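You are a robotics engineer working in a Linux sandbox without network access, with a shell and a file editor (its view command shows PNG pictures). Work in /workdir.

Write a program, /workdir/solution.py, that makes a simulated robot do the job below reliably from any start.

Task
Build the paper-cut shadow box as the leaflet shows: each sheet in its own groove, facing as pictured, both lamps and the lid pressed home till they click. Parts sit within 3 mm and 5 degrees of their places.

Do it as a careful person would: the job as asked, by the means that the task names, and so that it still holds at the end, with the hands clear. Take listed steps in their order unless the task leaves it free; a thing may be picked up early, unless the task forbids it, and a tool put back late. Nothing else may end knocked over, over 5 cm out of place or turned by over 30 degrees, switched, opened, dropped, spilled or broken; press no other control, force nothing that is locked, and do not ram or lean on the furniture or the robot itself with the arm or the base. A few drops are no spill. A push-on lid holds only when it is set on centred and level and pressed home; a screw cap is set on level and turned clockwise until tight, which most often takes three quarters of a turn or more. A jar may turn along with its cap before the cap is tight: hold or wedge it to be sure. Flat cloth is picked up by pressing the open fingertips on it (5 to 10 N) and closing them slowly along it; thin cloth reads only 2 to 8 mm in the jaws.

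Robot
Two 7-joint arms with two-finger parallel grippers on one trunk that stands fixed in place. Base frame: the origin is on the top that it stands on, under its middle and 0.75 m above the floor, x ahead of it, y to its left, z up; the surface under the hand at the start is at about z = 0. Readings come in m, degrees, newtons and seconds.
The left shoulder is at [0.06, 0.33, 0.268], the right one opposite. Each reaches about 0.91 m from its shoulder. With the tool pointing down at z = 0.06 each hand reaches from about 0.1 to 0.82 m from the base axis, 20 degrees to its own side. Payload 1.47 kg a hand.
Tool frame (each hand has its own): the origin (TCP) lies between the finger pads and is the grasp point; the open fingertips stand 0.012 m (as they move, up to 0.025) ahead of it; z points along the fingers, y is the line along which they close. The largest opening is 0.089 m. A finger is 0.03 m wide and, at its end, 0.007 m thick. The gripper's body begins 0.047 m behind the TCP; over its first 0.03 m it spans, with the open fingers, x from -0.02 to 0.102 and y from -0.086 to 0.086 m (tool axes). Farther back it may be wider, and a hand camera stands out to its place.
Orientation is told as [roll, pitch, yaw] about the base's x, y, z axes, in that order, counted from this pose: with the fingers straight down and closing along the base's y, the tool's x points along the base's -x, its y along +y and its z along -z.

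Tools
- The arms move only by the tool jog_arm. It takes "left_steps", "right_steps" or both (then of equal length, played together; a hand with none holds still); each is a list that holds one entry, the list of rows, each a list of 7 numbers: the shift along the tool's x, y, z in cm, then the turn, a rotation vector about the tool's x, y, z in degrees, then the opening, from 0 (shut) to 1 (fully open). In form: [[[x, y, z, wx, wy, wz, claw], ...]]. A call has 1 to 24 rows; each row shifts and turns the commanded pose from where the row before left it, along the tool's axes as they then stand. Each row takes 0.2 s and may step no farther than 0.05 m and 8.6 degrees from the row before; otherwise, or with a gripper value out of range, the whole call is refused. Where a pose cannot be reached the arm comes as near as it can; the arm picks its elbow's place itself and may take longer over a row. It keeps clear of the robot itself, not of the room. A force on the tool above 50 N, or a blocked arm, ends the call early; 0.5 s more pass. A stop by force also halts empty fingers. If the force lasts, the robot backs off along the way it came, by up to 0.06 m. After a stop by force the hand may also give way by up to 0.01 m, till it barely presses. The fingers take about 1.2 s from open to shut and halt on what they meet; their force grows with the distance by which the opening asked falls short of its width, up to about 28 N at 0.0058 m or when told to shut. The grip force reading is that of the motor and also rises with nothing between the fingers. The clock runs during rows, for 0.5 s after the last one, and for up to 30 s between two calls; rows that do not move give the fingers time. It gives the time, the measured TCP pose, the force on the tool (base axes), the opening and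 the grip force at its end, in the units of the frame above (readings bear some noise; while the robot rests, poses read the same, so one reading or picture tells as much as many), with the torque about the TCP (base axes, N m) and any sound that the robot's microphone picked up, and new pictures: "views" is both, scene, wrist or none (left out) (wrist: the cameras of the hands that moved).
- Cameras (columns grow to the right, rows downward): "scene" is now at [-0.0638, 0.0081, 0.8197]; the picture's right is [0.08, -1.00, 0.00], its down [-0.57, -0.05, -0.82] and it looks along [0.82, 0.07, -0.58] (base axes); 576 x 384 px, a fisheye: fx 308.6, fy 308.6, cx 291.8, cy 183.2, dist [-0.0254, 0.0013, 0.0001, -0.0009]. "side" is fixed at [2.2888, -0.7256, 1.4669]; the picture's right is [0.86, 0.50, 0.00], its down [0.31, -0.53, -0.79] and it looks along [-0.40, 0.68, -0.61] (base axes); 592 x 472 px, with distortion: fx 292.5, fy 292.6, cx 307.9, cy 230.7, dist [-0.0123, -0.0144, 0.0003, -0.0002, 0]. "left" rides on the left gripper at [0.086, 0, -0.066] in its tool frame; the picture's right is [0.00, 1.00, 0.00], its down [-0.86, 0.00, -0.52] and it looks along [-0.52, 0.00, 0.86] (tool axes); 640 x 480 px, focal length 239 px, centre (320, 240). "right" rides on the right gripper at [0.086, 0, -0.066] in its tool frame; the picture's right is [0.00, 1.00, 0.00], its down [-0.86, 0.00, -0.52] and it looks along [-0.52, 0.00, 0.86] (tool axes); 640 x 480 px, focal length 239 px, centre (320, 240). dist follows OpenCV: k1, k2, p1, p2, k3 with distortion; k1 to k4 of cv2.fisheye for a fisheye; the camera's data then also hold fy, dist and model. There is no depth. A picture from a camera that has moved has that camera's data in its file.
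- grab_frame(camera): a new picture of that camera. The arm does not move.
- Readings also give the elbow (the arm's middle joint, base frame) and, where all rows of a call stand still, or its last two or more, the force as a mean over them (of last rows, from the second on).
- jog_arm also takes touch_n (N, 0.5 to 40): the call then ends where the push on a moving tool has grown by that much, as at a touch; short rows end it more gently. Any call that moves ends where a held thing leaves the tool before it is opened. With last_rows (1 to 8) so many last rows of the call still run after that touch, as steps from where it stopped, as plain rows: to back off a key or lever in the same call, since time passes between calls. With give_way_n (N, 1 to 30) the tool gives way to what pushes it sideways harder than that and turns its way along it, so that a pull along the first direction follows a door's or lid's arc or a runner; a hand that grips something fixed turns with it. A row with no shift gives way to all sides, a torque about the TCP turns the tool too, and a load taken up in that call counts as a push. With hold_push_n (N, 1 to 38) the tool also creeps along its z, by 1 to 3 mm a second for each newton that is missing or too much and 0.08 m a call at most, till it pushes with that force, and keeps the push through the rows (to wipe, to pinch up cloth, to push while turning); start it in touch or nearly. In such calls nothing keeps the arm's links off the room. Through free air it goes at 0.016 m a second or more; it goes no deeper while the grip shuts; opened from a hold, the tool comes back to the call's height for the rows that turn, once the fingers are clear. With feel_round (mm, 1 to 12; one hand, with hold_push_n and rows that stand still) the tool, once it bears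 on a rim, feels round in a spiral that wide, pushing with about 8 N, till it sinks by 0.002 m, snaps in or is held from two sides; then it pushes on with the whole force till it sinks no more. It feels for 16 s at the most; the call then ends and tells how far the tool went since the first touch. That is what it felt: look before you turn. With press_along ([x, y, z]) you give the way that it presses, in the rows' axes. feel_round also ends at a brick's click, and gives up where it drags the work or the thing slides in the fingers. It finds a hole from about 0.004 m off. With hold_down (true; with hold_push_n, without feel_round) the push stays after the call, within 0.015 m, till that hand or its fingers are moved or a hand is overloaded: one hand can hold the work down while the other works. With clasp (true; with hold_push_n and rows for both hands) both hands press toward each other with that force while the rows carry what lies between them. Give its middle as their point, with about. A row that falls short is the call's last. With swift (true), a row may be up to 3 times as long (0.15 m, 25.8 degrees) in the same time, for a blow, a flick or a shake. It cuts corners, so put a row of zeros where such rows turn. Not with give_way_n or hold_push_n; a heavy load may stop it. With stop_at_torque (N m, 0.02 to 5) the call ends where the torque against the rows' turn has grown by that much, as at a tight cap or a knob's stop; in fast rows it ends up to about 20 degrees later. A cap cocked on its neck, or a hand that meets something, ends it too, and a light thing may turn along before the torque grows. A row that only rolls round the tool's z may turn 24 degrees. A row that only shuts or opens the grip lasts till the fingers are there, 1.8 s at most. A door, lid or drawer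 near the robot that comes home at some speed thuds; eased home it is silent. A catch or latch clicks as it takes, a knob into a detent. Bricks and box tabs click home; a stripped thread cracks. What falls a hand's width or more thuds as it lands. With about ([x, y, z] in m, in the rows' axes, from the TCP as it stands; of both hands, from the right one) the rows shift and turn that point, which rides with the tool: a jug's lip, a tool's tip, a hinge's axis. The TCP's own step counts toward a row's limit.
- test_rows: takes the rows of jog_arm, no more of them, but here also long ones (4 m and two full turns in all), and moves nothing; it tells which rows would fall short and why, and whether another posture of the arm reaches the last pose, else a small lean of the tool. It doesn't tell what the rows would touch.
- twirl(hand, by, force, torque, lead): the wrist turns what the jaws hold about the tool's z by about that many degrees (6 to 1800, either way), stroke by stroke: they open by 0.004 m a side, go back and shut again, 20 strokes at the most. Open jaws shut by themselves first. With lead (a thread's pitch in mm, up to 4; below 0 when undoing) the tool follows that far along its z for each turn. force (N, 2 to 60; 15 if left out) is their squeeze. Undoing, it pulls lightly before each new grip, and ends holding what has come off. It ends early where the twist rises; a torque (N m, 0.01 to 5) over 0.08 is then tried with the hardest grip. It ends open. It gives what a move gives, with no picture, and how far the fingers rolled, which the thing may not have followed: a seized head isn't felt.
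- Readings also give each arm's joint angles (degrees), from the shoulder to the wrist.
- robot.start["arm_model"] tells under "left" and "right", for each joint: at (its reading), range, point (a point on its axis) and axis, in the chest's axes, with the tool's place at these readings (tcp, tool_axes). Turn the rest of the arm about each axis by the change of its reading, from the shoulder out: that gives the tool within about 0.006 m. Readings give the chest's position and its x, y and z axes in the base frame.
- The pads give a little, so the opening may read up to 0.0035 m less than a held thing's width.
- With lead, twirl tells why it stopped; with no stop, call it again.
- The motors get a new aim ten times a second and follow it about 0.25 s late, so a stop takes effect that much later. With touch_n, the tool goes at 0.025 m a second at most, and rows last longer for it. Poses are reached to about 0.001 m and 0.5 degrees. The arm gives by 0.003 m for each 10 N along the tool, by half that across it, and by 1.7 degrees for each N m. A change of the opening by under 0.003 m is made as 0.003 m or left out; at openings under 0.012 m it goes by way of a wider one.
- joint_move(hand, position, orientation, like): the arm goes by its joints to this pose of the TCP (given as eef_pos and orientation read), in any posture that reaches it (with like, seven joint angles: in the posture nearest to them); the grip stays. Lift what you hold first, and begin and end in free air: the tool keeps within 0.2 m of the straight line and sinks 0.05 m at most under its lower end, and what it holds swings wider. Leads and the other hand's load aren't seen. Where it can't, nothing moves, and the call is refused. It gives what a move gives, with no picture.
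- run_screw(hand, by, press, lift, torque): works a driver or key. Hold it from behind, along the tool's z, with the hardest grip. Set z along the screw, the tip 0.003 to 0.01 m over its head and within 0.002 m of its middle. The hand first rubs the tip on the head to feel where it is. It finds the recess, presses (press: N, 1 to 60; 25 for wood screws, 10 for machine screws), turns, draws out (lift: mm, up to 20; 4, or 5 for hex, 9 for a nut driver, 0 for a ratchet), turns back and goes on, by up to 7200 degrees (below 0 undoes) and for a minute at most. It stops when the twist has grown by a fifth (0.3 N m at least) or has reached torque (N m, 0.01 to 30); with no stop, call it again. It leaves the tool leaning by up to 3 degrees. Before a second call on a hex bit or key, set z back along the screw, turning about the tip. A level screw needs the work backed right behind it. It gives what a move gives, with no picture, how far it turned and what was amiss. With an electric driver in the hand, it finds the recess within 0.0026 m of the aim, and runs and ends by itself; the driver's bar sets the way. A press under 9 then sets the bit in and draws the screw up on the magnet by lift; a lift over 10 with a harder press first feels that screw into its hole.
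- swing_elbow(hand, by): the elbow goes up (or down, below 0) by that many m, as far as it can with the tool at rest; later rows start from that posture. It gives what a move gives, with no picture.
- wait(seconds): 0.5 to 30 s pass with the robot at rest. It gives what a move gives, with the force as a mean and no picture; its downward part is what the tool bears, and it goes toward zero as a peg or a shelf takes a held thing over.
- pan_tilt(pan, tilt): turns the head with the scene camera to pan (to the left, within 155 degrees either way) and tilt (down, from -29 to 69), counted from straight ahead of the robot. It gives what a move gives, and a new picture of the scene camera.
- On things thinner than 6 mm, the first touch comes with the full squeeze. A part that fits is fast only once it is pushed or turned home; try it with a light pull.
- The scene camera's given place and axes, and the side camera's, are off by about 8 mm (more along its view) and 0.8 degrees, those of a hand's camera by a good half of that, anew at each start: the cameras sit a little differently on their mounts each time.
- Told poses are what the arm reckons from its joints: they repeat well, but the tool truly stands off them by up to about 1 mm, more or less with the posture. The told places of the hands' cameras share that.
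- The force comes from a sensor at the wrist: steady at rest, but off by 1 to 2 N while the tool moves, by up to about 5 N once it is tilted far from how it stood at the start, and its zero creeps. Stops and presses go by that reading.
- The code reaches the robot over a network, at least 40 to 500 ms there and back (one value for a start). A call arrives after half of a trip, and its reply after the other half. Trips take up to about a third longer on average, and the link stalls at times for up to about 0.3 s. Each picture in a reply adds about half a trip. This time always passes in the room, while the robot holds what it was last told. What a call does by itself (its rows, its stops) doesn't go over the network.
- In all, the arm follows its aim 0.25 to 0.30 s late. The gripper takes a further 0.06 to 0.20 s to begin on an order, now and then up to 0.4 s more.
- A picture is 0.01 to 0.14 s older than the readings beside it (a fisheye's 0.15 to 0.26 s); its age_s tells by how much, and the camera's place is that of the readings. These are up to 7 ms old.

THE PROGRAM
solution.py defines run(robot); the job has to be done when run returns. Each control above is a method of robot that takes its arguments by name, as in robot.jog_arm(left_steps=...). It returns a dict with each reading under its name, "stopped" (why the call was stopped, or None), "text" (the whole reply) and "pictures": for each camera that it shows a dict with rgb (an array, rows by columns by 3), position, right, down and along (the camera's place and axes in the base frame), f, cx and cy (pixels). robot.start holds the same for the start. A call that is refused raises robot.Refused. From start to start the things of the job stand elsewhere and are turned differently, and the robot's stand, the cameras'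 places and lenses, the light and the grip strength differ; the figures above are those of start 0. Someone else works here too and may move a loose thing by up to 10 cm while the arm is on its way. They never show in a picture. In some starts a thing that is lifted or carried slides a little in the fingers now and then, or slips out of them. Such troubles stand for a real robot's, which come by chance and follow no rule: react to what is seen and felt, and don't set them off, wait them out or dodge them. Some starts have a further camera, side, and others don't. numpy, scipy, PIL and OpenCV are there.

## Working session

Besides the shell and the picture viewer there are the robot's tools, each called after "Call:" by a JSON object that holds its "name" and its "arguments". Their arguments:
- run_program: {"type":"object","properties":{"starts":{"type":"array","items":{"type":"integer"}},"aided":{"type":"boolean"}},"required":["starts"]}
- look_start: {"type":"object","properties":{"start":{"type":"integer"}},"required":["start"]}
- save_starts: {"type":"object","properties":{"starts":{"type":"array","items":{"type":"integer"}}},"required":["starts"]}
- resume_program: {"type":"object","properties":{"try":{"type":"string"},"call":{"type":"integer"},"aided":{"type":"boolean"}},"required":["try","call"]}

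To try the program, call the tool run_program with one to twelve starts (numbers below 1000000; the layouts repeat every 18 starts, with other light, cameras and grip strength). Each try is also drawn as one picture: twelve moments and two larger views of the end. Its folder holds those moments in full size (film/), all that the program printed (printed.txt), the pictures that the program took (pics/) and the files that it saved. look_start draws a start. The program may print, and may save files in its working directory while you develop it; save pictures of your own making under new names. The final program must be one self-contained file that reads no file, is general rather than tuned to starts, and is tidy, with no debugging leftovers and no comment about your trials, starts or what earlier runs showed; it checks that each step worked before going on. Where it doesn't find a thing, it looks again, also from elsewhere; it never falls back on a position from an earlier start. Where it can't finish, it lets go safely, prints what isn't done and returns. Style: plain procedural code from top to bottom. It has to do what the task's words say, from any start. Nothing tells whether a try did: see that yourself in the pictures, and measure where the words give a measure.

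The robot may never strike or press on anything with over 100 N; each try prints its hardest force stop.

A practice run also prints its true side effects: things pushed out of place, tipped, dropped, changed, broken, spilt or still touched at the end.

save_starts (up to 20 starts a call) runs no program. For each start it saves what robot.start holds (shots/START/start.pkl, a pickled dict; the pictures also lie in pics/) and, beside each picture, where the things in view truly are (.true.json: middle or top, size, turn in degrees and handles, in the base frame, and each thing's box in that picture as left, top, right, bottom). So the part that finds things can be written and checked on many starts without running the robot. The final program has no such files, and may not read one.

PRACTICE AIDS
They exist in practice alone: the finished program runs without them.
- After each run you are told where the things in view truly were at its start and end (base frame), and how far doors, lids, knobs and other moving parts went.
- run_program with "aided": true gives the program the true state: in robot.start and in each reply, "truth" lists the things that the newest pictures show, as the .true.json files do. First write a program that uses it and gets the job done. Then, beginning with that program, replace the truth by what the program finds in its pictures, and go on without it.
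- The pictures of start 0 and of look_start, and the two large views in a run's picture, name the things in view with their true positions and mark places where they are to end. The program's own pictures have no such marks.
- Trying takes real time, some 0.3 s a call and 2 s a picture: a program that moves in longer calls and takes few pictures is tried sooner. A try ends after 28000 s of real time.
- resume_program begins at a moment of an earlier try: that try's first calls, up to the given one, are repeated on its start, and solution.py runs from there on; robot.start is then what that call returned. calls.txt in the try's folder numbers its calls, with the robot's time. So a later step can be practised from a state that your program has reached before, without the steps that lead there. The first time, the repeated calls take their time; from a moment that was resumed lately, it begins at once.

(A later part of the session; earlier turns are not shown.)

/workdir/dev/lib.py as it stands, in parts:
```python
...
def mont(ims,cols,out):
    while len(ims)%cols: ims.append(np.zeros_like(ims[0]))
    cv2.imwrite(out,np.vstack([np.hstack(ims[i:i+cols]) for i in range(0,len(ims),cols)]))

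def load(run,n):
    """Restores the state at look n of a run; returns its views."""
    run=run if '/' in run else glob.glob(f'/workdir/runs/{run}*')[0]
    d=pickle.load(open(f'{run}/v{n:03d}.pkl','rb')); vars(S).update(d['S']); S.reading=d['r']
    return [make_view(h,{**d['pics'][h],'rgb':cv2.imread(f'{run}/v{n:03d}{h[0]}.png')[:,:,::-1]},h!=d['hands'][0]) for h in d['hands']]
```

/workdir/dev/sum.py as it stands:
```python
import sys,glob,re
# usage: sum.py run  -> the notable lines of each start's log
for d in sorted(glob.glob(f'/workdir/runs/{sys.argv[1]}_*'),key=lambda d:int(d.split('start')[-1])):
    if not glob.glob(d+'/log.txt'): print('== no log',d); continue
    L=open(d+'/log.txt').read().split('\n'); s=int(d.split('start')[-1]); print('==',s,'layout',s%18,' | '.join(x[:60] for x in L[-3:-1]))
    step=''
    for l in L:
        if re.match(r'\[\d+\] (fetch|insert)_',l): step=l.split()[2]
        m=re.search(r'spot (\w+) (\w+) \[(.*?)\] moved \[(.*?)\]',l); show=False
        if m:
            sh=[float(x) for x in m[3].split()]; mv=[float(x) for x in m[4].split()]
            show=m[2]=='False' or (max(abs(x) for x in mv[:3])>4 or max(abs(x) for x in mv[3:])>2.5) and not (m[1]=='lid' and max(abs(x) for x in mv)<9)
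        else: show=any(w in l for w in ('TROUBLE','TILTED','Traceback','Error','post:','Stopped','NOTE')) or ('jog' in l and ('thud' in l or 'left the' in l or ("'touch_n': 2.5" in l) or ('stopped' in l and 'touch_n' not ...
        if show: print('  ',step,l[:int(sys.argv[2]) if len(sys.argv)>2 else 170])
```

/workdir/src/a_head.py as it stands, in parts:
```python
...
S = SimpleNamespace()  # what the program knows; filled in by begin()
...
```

Call:
{"name": "run_program", "arguments": {"starts": [122,127,128,129,130,132,133,134]}}

```text
start 122: the program ran to its end; ended at 551 s after 304 calls; force stops 0; side effects: none; picture: runs/036_start122/film.png
truly, at the start (base frame, m): grooved frame middle [0.51, -0.049, 0.074], turned 93.0 degrees; gold-edged pane middle [0.559, -0.287, 0.067], turned 93.0 degrees; black fir cutout middle [0.469, -0.292, 0.067], turned 93.0 degrees; blue boat cutout middle [0.649, -0.282, 0.067], turned 93.0 degrees; green hill cutout middle [0.424, -0.295, 0.067], turned 93.0 degrees; purple mountain cutout middle [0.604, -0.284, 0.067], turned 93.0 degrees; orange sunset cutout middle [0.514, -0.29, 0.067], turned 93.0 degrees; white diffuser middle [0.379, -0.297, 0.067], turned 93.0 degrees; battery lamp middle [0.379, 0.133, 0.061], turned 93.0 degrees; battery lamp middle [0.374, 0.223, 0.061], turned 93.0 degrees; oak lid middle [0.579, 0.191, 0.031], turned -47.0 degrees; tied bouquet middle [0.037, -0.722, 0.221], turned 90.0 degrees; leaflet middle [0.186, 0.041, 0.133], turned 97.0 degrees; glass jar middle [0.053, -0.715, 0.079], turned 90.0 degrees; shadow box board middle [0.5, -0.05, 0.021], turned 93.0 degrees; red t-shirt middle [0.531, -0.819, 0.032], its own corners (two of the hem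, then the upper outer ends) [[0.61, -0.81, 0.001], [0.539, -0.822, 0.001], [0.476, -0.723, 0.001], [0.59, -0.892, 0.001]], the middle of its top edge [0.446, -0.801, 0.005], 20% lying open
truly, at the end (base frame, m): grooved frame middle [0.522, -0.05, 0.074], turned 95.0 degrees; gold-edged pane middle [0.58, -0.285, 0.067], turned 95.0 degrees; black fir cutout middle [0.547, -0.289, 0.084], turned 95.0 degrees; blue boat cutout middle [0.554, -0.047, 0.079], turned 96.0 degrees; green hill cutout middle [0.542, -0.049, 0.079], turned 95.0 degrees; purple mountain cutout middle [0.528, -0.05, 0.079], turned 95.0 degrees; orange sunset cutout middle [0.516, -0.051, 0.079], turned 95.0 degrees; white diffuser middle [0.503, -0.052, 0.079], turned 95.0 degrees; battery lamp middle [0.482, -0.09, 0.073], turned 87.0 degrees; battery lamp middle [0.475, -0.019, 0.073], turned 95.0 degrees; oak lid middle [0.582, 0.193, 0.031], turned -45.0 degrees; shadow box board middle [0.512, -0.051, 0.021], turned 95.0 degrees
Not done: black fir, gold pane, lid

start 127: the program ran to its end; ended at 469 s after 263 calls; force stops 0; side effects: none; picture: runs/036_start127/film.png
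truly, at the start (base frame, m): grooved frame middle [0.51, 0.051, 0.074], turned 93.0 degrees; gold-edged pane middle [0.559, -0.187, 0.067], turned 93.0 degrees; black fir cutout middle [0.469, -0.192, 0.067], turned 93.0 degrees; blue boat cutout middle [0.649, -0.182, 0.067], turned 93.0 degrees; green hill cutout middle [0.424, -0.195, 0.067], turned 93.0 degrees; purple mountain cutout middle [0.604, -0.184, 0.067], turned 93.0 degrees; orange sunset cutout middle [0.514, -0.189, 0.067], turned 93.0 degrees; white diffuser middle [0.379, -0.197, 0.067], turned 93.0 degrees; battery lamp middle [0.379, 0.234, 0.061], turned 93.0 degrees; battery lamp middle [0.374, 0.323, 0.061], turned 93.0 degrees; oak lid middle [0.555, 0.278, 0.031], turned -90.0 degrees; leaflet middle [0.187, 0.017, 0.133], turned 94.0 degrees; shadow box board middle [0.5, 0.05, 0.021], turned 93.0 degrees
truly, at the end (base frame, m): grooved frame middle [0.51, 0.051, 0.074], turned 93.0 degrees; gold-edged pane middle [0.568, 0.054, 0.079], turned 93.0 degrees; black fir cutout middle [0.556, 0.053, 0.079], turned 93.0 degrees; blue boat cutout middle [0.543, 0.051, 0.079], turned 93.0 degrees; green hill cutout middle [0.529, 0.052, 0.079], turned 93.0 degrees; purple mountain cutout middle [0.517, 0.05, 0.079], turned 93.0 degrees; orange sunset cutout middle [0.504, 0.049, 0.079], turned 93.0 degrees; white diffuser middle [0.49, 0.05, 0.079], turned 93.0 degrees; battery lamp middle [0.468, 0.012, 0.073], turned 93.0 degrees; battery lamp middle [0.464, 0.084, 0.073], turned 93.0 degrees; oak lid middle [0.51, 0.051, 0.147], turned -87.0 degrees
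The shadow box is built.

start 128: the program ran to its end; ended at 483 s after 279 calls; force stops 0; side effects: none; picture: runs/036_start128/film.png
truly, at the start (base frame, m): grooved frame middle [0.61, 0.001, 0.074], turned 93.0 degrees; gold-edged pane middle [0.659, -0.237, 0.067], turned 93.0 degrees; black fir cutout middle [0.569, -0.242, 0.067], turned 93.0 degrees; blue boat cutout middle [0.749, -0.232, 0.067], turned 93.0 degrees; green hill cutout middle [0.524, -0.245, 0.067], turned 93.0 degrees; purple mountain cutout middle [0.704, -0.234, 0.067], turned 93.0 degrees; orange sunset cutout middle [0.614, -0.239, 0.067], turned 93.0 degrees; white diffuser middle [0.479, -0.247, 0.067], turned 93.0 degrees; battery lamp middle [0.479, 0.184, 0.061], turned 93.0 degrees; battery lamp middle [0.474, 0.273, 0.061], turned 93.0 degrees; oak lid middle [0.686, 0.222, 0.031], turned 100.0 degrees; leaflet middle [0.264, 0.016, 0.133], turned 92.0 degrees; shadow box board middle [0.6, 0.0, 0.021], turned 93.0 degrees
truly, at the end (base frame, m): grooved frame middle [0.61, 0.0, 0.074], turned 93.0 degrees; gold-edged pane middle [0.669, 0.003, 0.079], turned 93.0 degrees; black fir cutout middle [0.656, 0.002, 0.079], turned 93.0 degrees; blue boat cutout middle [0.642, 0.002, 0.079], turned 93.0 degrees; green hill cutout middle [0.629, 0.001, 0.079], turned 93.0 degrees; purple mountain cutout middle [0.617, 0.0, 0.079], turned 93.0 degrees; orange sunset cutout middle [0.604, -0.001, 0.079], turned 93.0 degrees; white diffuser middle [0.591, -0.001, 0.079], turned 93.0 degrees; battery lamp middle [0.564, 0.034, 0.073], turned 93.0 degrees; oak lid middle [0.611, 0.0, 0.148], turned 93.0 degrees; tied bouquet middle [0.137, -0.672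, 0.221], turned 90.0 degrees
The shadow box is built.

start 129: the program ran to its end; ended at 623 s after 275 calls; force stops 0; side effects: none; picture: runs/036_start129/film.png
truly, at the start (base frame, m): grooved frame middle [0.56, 0.051, 0.074], turned 93.0 degrees; gold-edged pane middle [0.609, -0.187, 0.067], turned 93.0 degrees; black fir cutout middle [0.519, -0.192, 0.067], turned 93.0 degrees; blue boat cutout middle [0.699, -0.182, 0.067], turned 93.0 degrees; green hill cutout middle [0.474, -0.195, 0.067], turned 93.0 degrees; purple mountain cutout middle [0.654, -0.184, 0.067], turned 93.0 degrees; orange sunset cutout middle [0.564, -0.189, 0.067], turned 93.0 degrees; white diffuser middle [0.429, -0.197, 0.067], turned 93.0 degrees; battery lamp middle [0.429, 0.234, 0.061], turned 93.0 degrees; battery lamp middle [0.424, 0.323, 0.061], turned 93.0 degrees; oak lid middle [0.596, 0.288, 0.031], turned 93.0 degrees; tied bouquet middle [0.087, -0.622, 0.221], turned 90.0 degrees; leaflet middle [0.208, -0.022, 0.133], turned 102.0 degrees; glass jar middle [0.103, -0.615, 0.079], turned 90.0 degrees; shadow box board middle [0.55, 0.05, 0.021], turned 93.0 degrees; red t-shirt middle [0.582, -0.719, 0.032], its own corners (two of the hem, then the upper outer ends) [[0.66, -0.709, 0.001], [0.589, -0.722, 0.001], [0.527, -0.623, 0.001], [0.641, -0.792, 0.001]], the middle of its top edge [0.497, -0.701, 0.005], 20% lying open
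truly, at the end (base frame, m): grooved frame middle [0.561, 0.05, 0.074], turned 93.0 degrees; gold-edged pane middle [0.681, -0.156, 0.034], turned 72.0 degrees; black fir cutout middle [0.607, 0.052, 0.079], turned 93.0 degrees; blue boat cutout middle [0.593, 0.051, 0.079], turned 93.0 degrees; green hill cutout middle [0.58, 0.05, 0.079], turned 94.0 degrees; purple mountain cutout middle [0.567, 0.051, 0.079], turned 93.0 degrees; orange sunset cutout middle [0.555, 0.049, 0.079], turned 93.0 degrees; white diffuser middle [0.542, 0.048, 0.079], turned 93.0 degrees; battery lamp middle [0.519, 0.011, 0.073], turned 102.0 degrees; battery lamp middle [0.515, 0.083, 0.073], turned 94.0 degrees; oak lid middle [0.596, 0.288, 0.031], turned 93.0 degrees
Not done: gold pane, lid

start 130: the program ran to its end; ended at 482 s after 252 calls; force stops 0; side effects: none; picture: runs/036_start130/film.png
truly, at the start (base frame, m): grooved frame middle [0.56, 0.051, 0.074], turned 93.0 degrees; gold-edged pane middle [0.609, -0.187, 0.067], turned 93.0 degrees; black fir cutout middle [0.519, -0.192, 0.067], turned 93.0 degrees; blue boat cutout middle [0.699, -0.182, 0.067], turned 93.0 degrees; green hill cutout middle [0.474, -0.195, 0.067], turned 93.0 degrees; purple mountain cutout middle [0.654, -0.184, 0.067], turned 93.0 degrees; orange sunset cutout middle [0.564, -0.189, 0.067], turned 93.0 degrees; white diffuser middle [0.429, -0.197, 0.067], turned 93.0 degrees; battery lamp middle [0.429, 0.234, 0.061], turned 93.0 degrees; battery lamp middle [0.424, 0.323, 0.061], turned 93.0 degrees; oak lid middle [0.596, 0.288, 0.031], turned 93.0 degrees; leaflet middle [0.22, -0.042, 0.133], turned 89.0 degrees; shadow box board middle [0.55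, 0.05, 0.021], turned 93.0 degrees
truly, at the end (base frame, m): grooved frame middle [0.56, 0.051, 0.074], turned 93.0 degrees; gold-edged pane middle [0.618, 0.055, 0.079], turned 93.0 degrees; black fir cutout middle [0.605, 0.054, 0.079], turned 93.0 degrees; blue boat cutout middle [0.592, 0.054, 0.079], turned 93.0 degrees; green hill cutout middle [0.579, 0.052, 0.079], turned 93.0 degrees; purple mountain cutout middle [0.566, 0.052, 0.079], turned 93.0 degrees; orange sunset cutout middle [0.553, 0.052, 0.079], turned 93.0 degrees; white diffuser middle [0.54, 0.051, 0.079], turned 93.0 degrees; battery lamp middle [0.518, 0.013, 0.073], turned 93.0 degrees; battery lamp middle [0.514, 0.085, 0.073], turned 93.0 degrees; oak lid middle [0.56, 0.052, 0.148], turned 93.0 degrees
The shadow box is built.

start 132: the program ran to its end; ended at 534 s after 264 calls; force stops 0; side effects: none; picture: runs/036_start132/film.png
truly, at the start (base frame, m): grooved frame middle [0.61, 0.001, 0.074], turned 93.0 degrees; gold-edged pane middle [0.659, -0.237, 0.067], turned 93.0 degrees; black fir cutout middle [0.569, -0.242, 0.067], turned 93.0 degrees; blue boat cutout middle [0.749, -0.232, 0.067], turned 93.0 degrees; green hill cutout middle [0.524, -0.245, 0.067], turned 93.0 degrees; purple mountain cutout middle [0.704, -0.234, 0.067], turned 93.0 degrees; orange sunset cutout middle [0.614, -0.24, 0.067], turned 93.0 degrees; white diffuser middle [0.479, -0.247, 0.067], turned 93.0 degrees; battery lamp middle [0.479, 0.183, 0.061], turned 93.0 degrees; battery lamp middle [0.474, 0.273, 0.061], turned 93.0 degrees; oak lid middle [0.691, 0.292, 0.03], turned 88.0 degrees; leaflet middle [0.268, 0.073, 0.133], turned 88.0 degrees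; shadow box board middle [0.6, 0.0, 0.021], turned 93.0 degrees
truly, at the end (base frame, m): grooved frame middle [0.61, 0.0, 0.074], turned 93.0 degrees; gold-edged pane middle [0.668, 0.003, 0.079], turned 93.0 degrees; black fir cutout middle [0.655, 0.002, 0.079], turned 93.0 degrees; blue boat cutout middle [0.642, 0.003, 0.079], turned 93.0 degrees; green hill cutout middle [0.629, 0.002, 0.079], turned 93.0 degrees; purple mountain cutout middle [0.616, 0.0, 0.079], turned 93.0 degrees; orange sunset cutout middle [0.603, -0.001, 0.079], turned 93.0 degrees; white diffuser middle [0.59, -0.002, 0.079], turned 93.0 degrees; battery lamp middle [0.568, -0.038, 0.073], turned 93.0 degrees; battery lamp middle [0.564, 0.034, 0.073], turned 93.0 degrees; oak lid middle [0.61, 0.0, 0.148], turned 93.0 degrees; leaflet middle [0.268, 0.073, 0.133], turned 88.0 degrees; tied bouquet middle [0.137, -0.672, 0.221], turned 90.0 degrees
The shadow box is built.

start 133: the program ran to its end; ended at 554 s after 300 calls; force stops 0; side effects: none; picture: runs/036_start133/film.png
truly, at the start (base frame, m): grooved frame middle [0.61, -0.049, 0.074], turned 93.0 degrees; gold-edged pane middle [0.659, -0.287, 0.067], turned 93.0 degrees; black fir cutout middle [0.569, -0.292, 0.067], turned 93.0 degrees; blue boat cutout middle [0.749, -0.282, 0.067], turned 93.0 degrees; green hill cutout middle [0.524, -0.295, 0.067], turned 93.0 degrees; purple mountain cutout middle [0.704, -0.284, 0.067], turned 93.0 degrees; orange sunset cutout middle [0.614, -0.29, 0.067], turned 93.0 degrees; white diffuser middle [0.479, -0.297, 0.067], turned 93.0 degrees; battery lamp middle [0.479, 0.133, 0.061], turned 93.0 degrees; battery lamp middle [0.474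, 0.223, 0.061], turned 93.0 degrees; oak lid middle [0.623, 0.168, 0.031], turned -6.0 degrees; leaflet middle [0.279, -0.048, 0.133], turned 93.0 degrees
truly, at the end (base frame, m): grooved frame middle [0.61, -0.05, 0.074], turned 93.0 degrees; gold-edged pane middle [0.668, -0.047, 0.079], turned 93.0 degrees; black fir cutout middle [0.655, -0.046, 0.079], turned 93.0 degrees; blue boat cutout middle [0.642, -0.047, 0.079], turned 94.0 degrees; green hill cutout middle [0.63, -0.049, 0.079], turned 93.0 degrees; purple mountain cutout middle [0.616, -0.049, 0.079], turned 93.0 degrees; orange sunset cutout middle [0.604, -0.051, 0.079], turned 93.0 degrees; white diffuser middle [0.591, -0.051, 0.079], turned 93.0 degrees; battery lamp middle [0.568, -0.088, 0.073], turned 94.0 degrees; battery lamp middle [0.564, -0.016, 0.073], turned 94.0 degrees; oak lid middle [0.61, -0.049, 0.148], turned -86.0 degrees
The shadow box is built.

start 134: the program ran to its end; ended at 504 s after 279 calls; force stops 0; side effects: none; picture: runs/036_start134/film.png
truly, at the start (base frame, m): grooved frame middle [0.56, 0.001, 0.074], turned 93.0 degrees; gold-edged pane middle [0.609, -0.237, 0.067], turned 93.0 degrees; black fir cutout middle [0.519, -0.242, 0.067], turned 93.0 degrees; blue boat cutout middle [0.699, -0.232, 0.067], turned 93.0 degrees; green hill cutout middle [0.474, -0.245, 0.067], turned 93.0 degrees; purple mountain cutout middle [0.654, -0.234, 0.067], turned 93.0 degrees; orange sunset cutout middle [0.564, -0.239, 0.067], turned 93.0 degrees; white diffuser middle [0.429, -0.247, 0.067], turned 93.0 degrees; battery lamp middle [0.429, 0.184, 0.061], turned 93.0 degrees; battery lamp middle [0.424, 0.273, 0.061],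 turned 93.0 degrees; oak lid middle [0.626, 0.226, 0.031], turned 11.0 degrees; leaflet middle [0.228, 0.034, 0.133], turned 86.0 degrees
truly, at the end (base frame, m): grooved frame middle [0.561, 0.001, 0.074], turned 93.0 degrees; gold-edged pane middle [0.619, 0.004, 0.079], turned 93.0 degrees; black fir cutout middle [0.606, 0.003, 0.079], turned 93.0 degrees; blue boat cutout middle [0.593, 0.003, 0.079], turned 93.0 degrees; green hill cutout middle [0.58, 0.002, 0.079], turned 93.0 degrees; purple mountain cutout middle [0.567, 0.001, 0.079], turned 93.0 degrees; orange sunset cutout middle [0.553, 0.0, 0.079], turned 93.0 degrees; white diffuser middle [0.541, -0.001, 0.079], turned 93.0 degrees; battery lamp middle [0.519, -0.038, 0.073], turned 93.0 degrees; battery lamp middle [0.515, 0.034, 0.073], turned 93.0 degrees; oak lid middle [0.561, 0.001, 0.148], turned -87.0 degrees
The shadow box is built.
```

```bash
cd /workdir && cp /tmp/final_036.py solution.py && python dev/sum.py 036 190 | head -70
```

```text
== 122 layout 14 Not done: black fir, gold pane, lid | rss 322 cpu 35 el [389, 460] t 551
   white [203]   v27 spot white True [87. 47. 87.] moved [-0.3 -0.7 -5.5 -0.3  0.  -0. ] 0.0s
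   black [354]   TROUBLE in fetch_sheet : the black fir is not where it was
   black [379]   NOTE found black fir in frame axes [ -59.1 -237.9   27.4    0.1   58.1   -0.2] v56 None
   black [379]   NOTE plan slants 75 60 goal [ 0.  0.  0. -0. -0. -0.]
   black [435]   NOTE found black fir in frame axes [ -14.6 -241.    30.6   -0.6   41.1    1.8] v60 None
   black [435]   TROUBLE in stand_up : the fingers cannot get at it where it lies
   black [435]   TROUBLE in fetch_sheet : the fingers cannot get at it where it lies
   black [461]   NOTE found black fir in frame axes [ -14.8 -240.8   30.7   -0.6   41.1    1.8] v64 None
   black [461]   TROUBLE in stand_up : the fingers cannot get at it where it lies
   black [461]   TROUBLE in fetch_sheet : the fingers cannot get at it where it lies
   black [487]   NOTE found black fir in frame axes [ -14.7 -240.8   30.8   -0.6   41.1    1.8] v68 None
   black [487]   TROUBLE in stand_up : the fingers cannot get at it where it lies
   black [487]   TROUBLE in fetch_sheet : the fingers cannot get at it where it lies
   black [513]   NOTE found black fir in frame axes [ -14.9 -240.7   30.6   -0.6   41.1    1.7] v72 None
   black [513]   TROUBLE in stand_up : the fingers cannot get at it where it lies
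   black [513]   TROUBLE in fetch_sheet : the fingers cannot get at it where it lies
   black [539]   NOTE found black fir in frame axes [ -14.9 -240.9   30.6   -0.6   41.2    1.8] v76 None
   black [539]   TROUBLE in stand_up : the fingers cannot get at it where it lies
   black [539]   TROUBLE in fetch_sheet : the fingers cannot get at it where it lies
   black Stopped: the black fir would not go in.
== 127 layout 1 The shadow box is built. | rss 322 cpu 12 el [437, 424] t 469
== 128 layout 2 The shadow box is built. | rss 322 cpu 16 el [359, 458] t 483
   purple [241]   TROUBLE in fetch_sheet : the purple mountain is not where it was
   purple [264]   NOTE found purple mountain in frame axes [  78.6 -235.4   -0.4   -0.1    2.2    0.2] v34 None
   lid [463]   v62 spot frame True [87.  0. 87.] moved [-0.1  1.4 -4.6  0.4 -0.  -0.2] 0.0s
== 129 layout 3 Not done: gold pane, lid | rss 322 cpu 27 el [392, 341] t 623
   gold [458]   TROUBLE in insert_sheet : the gold pane is not where it was
   gold [486]   NOTE found gold pane in frame axes [  55.4 -193.9   28.3   28.    91.6   -4.4] v52 None
   gold [486]   TROUBLE in stand_up : the fingers cannot get at it where it lies
   gold [486]   TROUBLE in fetch_sheet : the fingers cannot get at it where it lies
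   gold [515]   NOTE found gold pane in frame axes [  55.4 -193.8   28.2   27.9   91.6   -4.4] v56 None
   gold [515]   TROUBLE in stand_up : the fingers cannot get at it where it lies
   gold [515]   TROUBLE in fetch_sheet : the fingers cannot get at it where it lies
   gold [547]   NOTE found gold pane in frame axes [  55.6 -193.8   27.9   28.    91.6   -4.4] v60 None
   gold [547]   TROUBLE in stand_up : the fingers cannot get at it where it lies
   gold [547]   TROUBLE in fetch_sheet : the fingers cannot get at it where it lies
   gold [578]   NOTE found gold pane in frame axes [  55.2 -193.5   28.1   28.1   91.7   -4.3] v64 None
   gold [578]   TROUBLE in stand_up : the fingers cannot get at it where it lies
   gold [578]   TROUBLE in fetch_sheet : the fingers cannot get at it where it lies
   gold [610]   NOTE found gold pane in frame axes [  55.3 -193.7   28.2   27.9   91.7   -4.5] v68 None
   gold [610]   TROUBLE in stand_up : the fingers cannot get at it where it lies
   gold [610]   TROUBLE in fetch_sheet : the fingers cannot get at it where it lies
   gold Stopped: the gold pane would not go in.
== 130 layout 4 The shadow box is built. | rss 322 cpu 13 el [416, 382] t 482
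== 132 layout 6 The shadow box is built. | rss 322 cpu 15 el [392, 481] t 534
== 133 layout 7 The shadow box is built. | rss 322 cpu 27 el [381, 475] t 554
   first [111]   swing left NOTE held [ 30.  -3.  -4. 104.  -0.  80.  28.] -> [39. 40.  1. 44. -1. 91. 43.] [ 0.  1.  0.  0. -0.  0.] []
   lid [463]   TROUBLE in fetch_lid : the fingers did not get it
   lid [494]   NOTE found lid in frame axes [ 44.7 246.4   0.9   0.   -0.2  82.2] v64 None
== 134 layout 8 The shadow box is built. | rss 322 cpu 15 el [404, 475] t 504
   orange [225]   TROUBLE in fetch_sheet : the orange sunset is not where it was
   orange [248]   NOTE found orange sunset in frame axes [ -11.  -240.3    0.8    0.4    2.1   -0.2] v29 None
   orange [275]   v31 spot orange True [81. 63. 82.] moved [ 0.2 -3.  -4.6 -1.7 -0.1  0. ] 0.0s
```

```bash
cd /workdir && awk '/fetch_sheet green/{f=1} f' runs/036_start122/log.txt | grep -v "spot frame True\|rel home" | cut -c1-220 | head -70
```

```text
[279] fetch_sheet green hill
[285]   v42 spot green True [88.] moved [ 0.6 -0.4  0.   0.  -0.2 -0.1] 0.0s
[292] insert_sheet green hill
[295]   v43 spot green True [88. 40. 90.] moved [-0.1 -0.2 -1.2  0.1 -0.   0.1] 0.0s
[297]   v44 spot green True [93. 47. 94.] moved [-0.1 -0.2 -1.5 -0.  -0.1  0.1] 0.0s
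[299]   v45 spot green True [92. 47. 93.] moved [-0.1 -0.1 -1.1  0.1 -0.1  0.1] 0.0s
[301]   v46 spot green True [93. 47. 94.] moved [-0.1 -0.  -0.8 -0.  -0.   0.1] 0.0s
[301] check_window green hill
[312]   v47 spot green True [100.  93. 100.] moved [-0.2  0.  -0.1 -0.  -0.   0. ] 0.0s
[312] fetch_sheet blue boat
[317]   v48 spot blue True [85.] moved [ 0.5 -0.9  0.   0.  -0.1 -0. ] 0.0s
[324] insert_sheet blue boat
[327]   v49 spot blue True [84. 47. 85.] moved [-0.  -0.  -1.1 -0.1 -0.1  0.1] 0.0s
[329]   v50 spot blue True [84. 50. 83.] moved [-0.1 -0.2 -1.3  0.1 -0.   0.1] 0.0s
[329] check_window blue boat
[340]   v51 spot blue True [100.  93. 100.] moved [ 0.   0.  -0.2 -0.1  0.   0. ] 0.0s
[340] fetch_sheet black fir
[347]   v52 spot black True [90.] moved [ 0.5 -0.3 -0.1  0.  -0.2 -0.1] 0.0s
[354]   TROUBLE in fetch_sheet : the black fir is not where it was
The black fir: the black fir is not where it was.
[354] find_again right black fir
[358]   swing left False [  52.    4.   -2.   95.    0.   81. -127.] -> [ -4. -11.  -1. 112.  -0.  79. -95.] [ 1. -1. -0.  0. -0.  0.] []
[379]   NOTE found black fir in frame axes [ -59.1 -237.9   27.4    0.1   58.1   -0.2] v56 None
[379] fetch_sheet black fir
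[379] stand_up right black fir
[379]   NOTE plan slants 75 60 goal [ 0.  0.  0. -0. -0. -0.]
[389]   swing right False [ -4.  -6.   0. 106.  -0.  79.  86.] -> [-29.  54.   1.  44.  54. 141. -61.] [-0.  0. -0. -0.  0.  0.] []
[398] set_aside right
[406]   jog r {'touch_n': 3} [ 517.7 -369.9  109.9] F [0.3, -0.3, -0.3] T [0.02, 0.04, 0.0] op 2.4 ['stopped in row 6']
[409]   jog r {'touch_n': 3} [ 520.  -369.7  108.8] F [0.5, 0.0, 0.5] T [0.02, 0.06, 0.03] op 2.4 ['stopped in row 6']
[411]   jog r {'touch_n': 3} [ 515.4 -370.8  108.8] F [0.3, 0.0, 0.6] T [0.12, 0.06, 0.0] op 2.4 ['stopped in row 6']
[414] find_again right black fir
[435]   NOTE found black fir in frame axes [ -14.6 -241.    30.6   -0.6   41.1    1.8] v60 None
[435] stand_up right black fir
[435]   TROUBLE in stand_up : the fingers cannot get at it where it lies
[435]   TROUBLE in fetch_sheet : the fingers cannot get at it where it lies
The black fir: the fingers cannot get at it where it lies.
[435] find_again right black fir
[446]   swing right False [-16.  -5.  10. 106.   1.  79.  84.] -> [  12.  -17.   -0.  118.   -0.   79. -138.] [-0.  0.  0. -0. -0. -0.] []
[461]   NOTE found black fir in frame axes [ -14.8 -240.8   30.7   -0.6   41.1    1.8] v64 None
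[461] fetch_sheet black fir
[461] stand_up right black fir
[461]   TROUBLE in stand_up : the fingers cannot get at it where it lies
[461]   TROUBLE in fetch_sheet : the fingers cannot get at it where it lies
The black fir: the fingers cannot get at it where it lies.
[461] find_again right black fir
[472]   swing right False [  2.  -5.  -7. 106.  -0.  79.  85.] -> [  14.  -18.   -2.  118.   -0.   79. -138.] [ 0. -0.  0. -0. -0. -0.] []
[487]   NOTE found black fir in frame axes [ -14.7 -240.8   30.8   -0.6   41.1    1.8] v68 None
[487] fetch_sheet black fir
[487] stand_up right black fir
[487]   TROUBLE in stand_up : the fingers cannot get at it where it lies
[487]   TROUBLE in fetch_sheet : the fingers cannot get at it where it lies
The black fir: the fingers cannot get at it where it lies.
[487] find_again right black fir
[498]   swing right False [  4.  -5.  -8. 106.  -1.  79.  86.] -> [  15.  -17.   -3.  118.   -1.   79. -138.] [ 0. -0. -0. -0. -0.  0.] []
[513]   NOTE found black fir in frame axes [ -14.9 -240.7   30.6   -0.6   41.1    1.7] v72 None
[513] fetch_sheet black fir
[513] stand_up right black fir
[513]   TROUBLE in stand_up : the fingers cannot get at it where it lies
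[513]   TROUBLE in fetch_sheet : the fingers cannot get at it where it lies
The black fir: the fingers cannot get at it where it lies.
[513] find_again right black fir
[524]   swing right False [  4.  -5.  -9. 106.  -1.  79.  85.] -> [  12.  -17.   -1.  118.    0.   79. -138.] [-0. -0.  0. -0. -0.  0.] []
[539]   NOTE found black fir in frame axes [ -14.9 -240.9   30.6   -0.6   41.2    1.8] v76 None
[539] fetch_sheet black fir
[539] stand_up right black fir
[539]   TROUBLE in stand_up : the fingers cannot get at it where it lies
[539]   TROUBLE in fetch_sheet : the fingers cannot get at it where it lies
The black fir: the fingers cannot get at it where it lies.
Stopped: the black fir would not go in.
```

```bash
cd /workdir && cat > dev/t24.py <<'EOF'
from lib import *
ims=[]
for run,ns,name in (('036_start129',(50,52),'gold pane'),('036_start122',(54,56),'black fir'),('036_start122',(58,60),'black fir')):
    run='/workdir/runs/'+run
    load(run,max(ns)+1); P=S.things[name] if run.endswith('129') or ns[0]>56 else None
    for n in ns:
        v=load(run,n)[0]
        ims.append(np.clip(v.image,0,255).astype('u1')[:380,:,::-1].copy())
mont(ims,2,'/tmp/m24.png')
EOF
cd dev && python t24.py; grep -n "insert_sheet gold" -A8 ../runs/036_start129/log.txt | cut -c1-230
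```

```text
127:[457] insert_sheet gold pane
128-[458]   TROUBLE in insert_sheet : the gold pane is not where it was
129-The gold pane: the gold pane is not where it was.
130-[458] find_again right gold pane
131-[486]   NOTE found gold pane in frame axes [  55.4 -193.9   28.3   28.    91.6   -4.4] v52 None
132-[486] fetch_sheet gold pane
133-[486] stand_up right gold pane
134-[486]   TROUBLE in stand_up : the fingers cannot get at it where it lies
135-[486]   TROUBLE in fetch_sheet : the fingers cannot get at it where it lies
```

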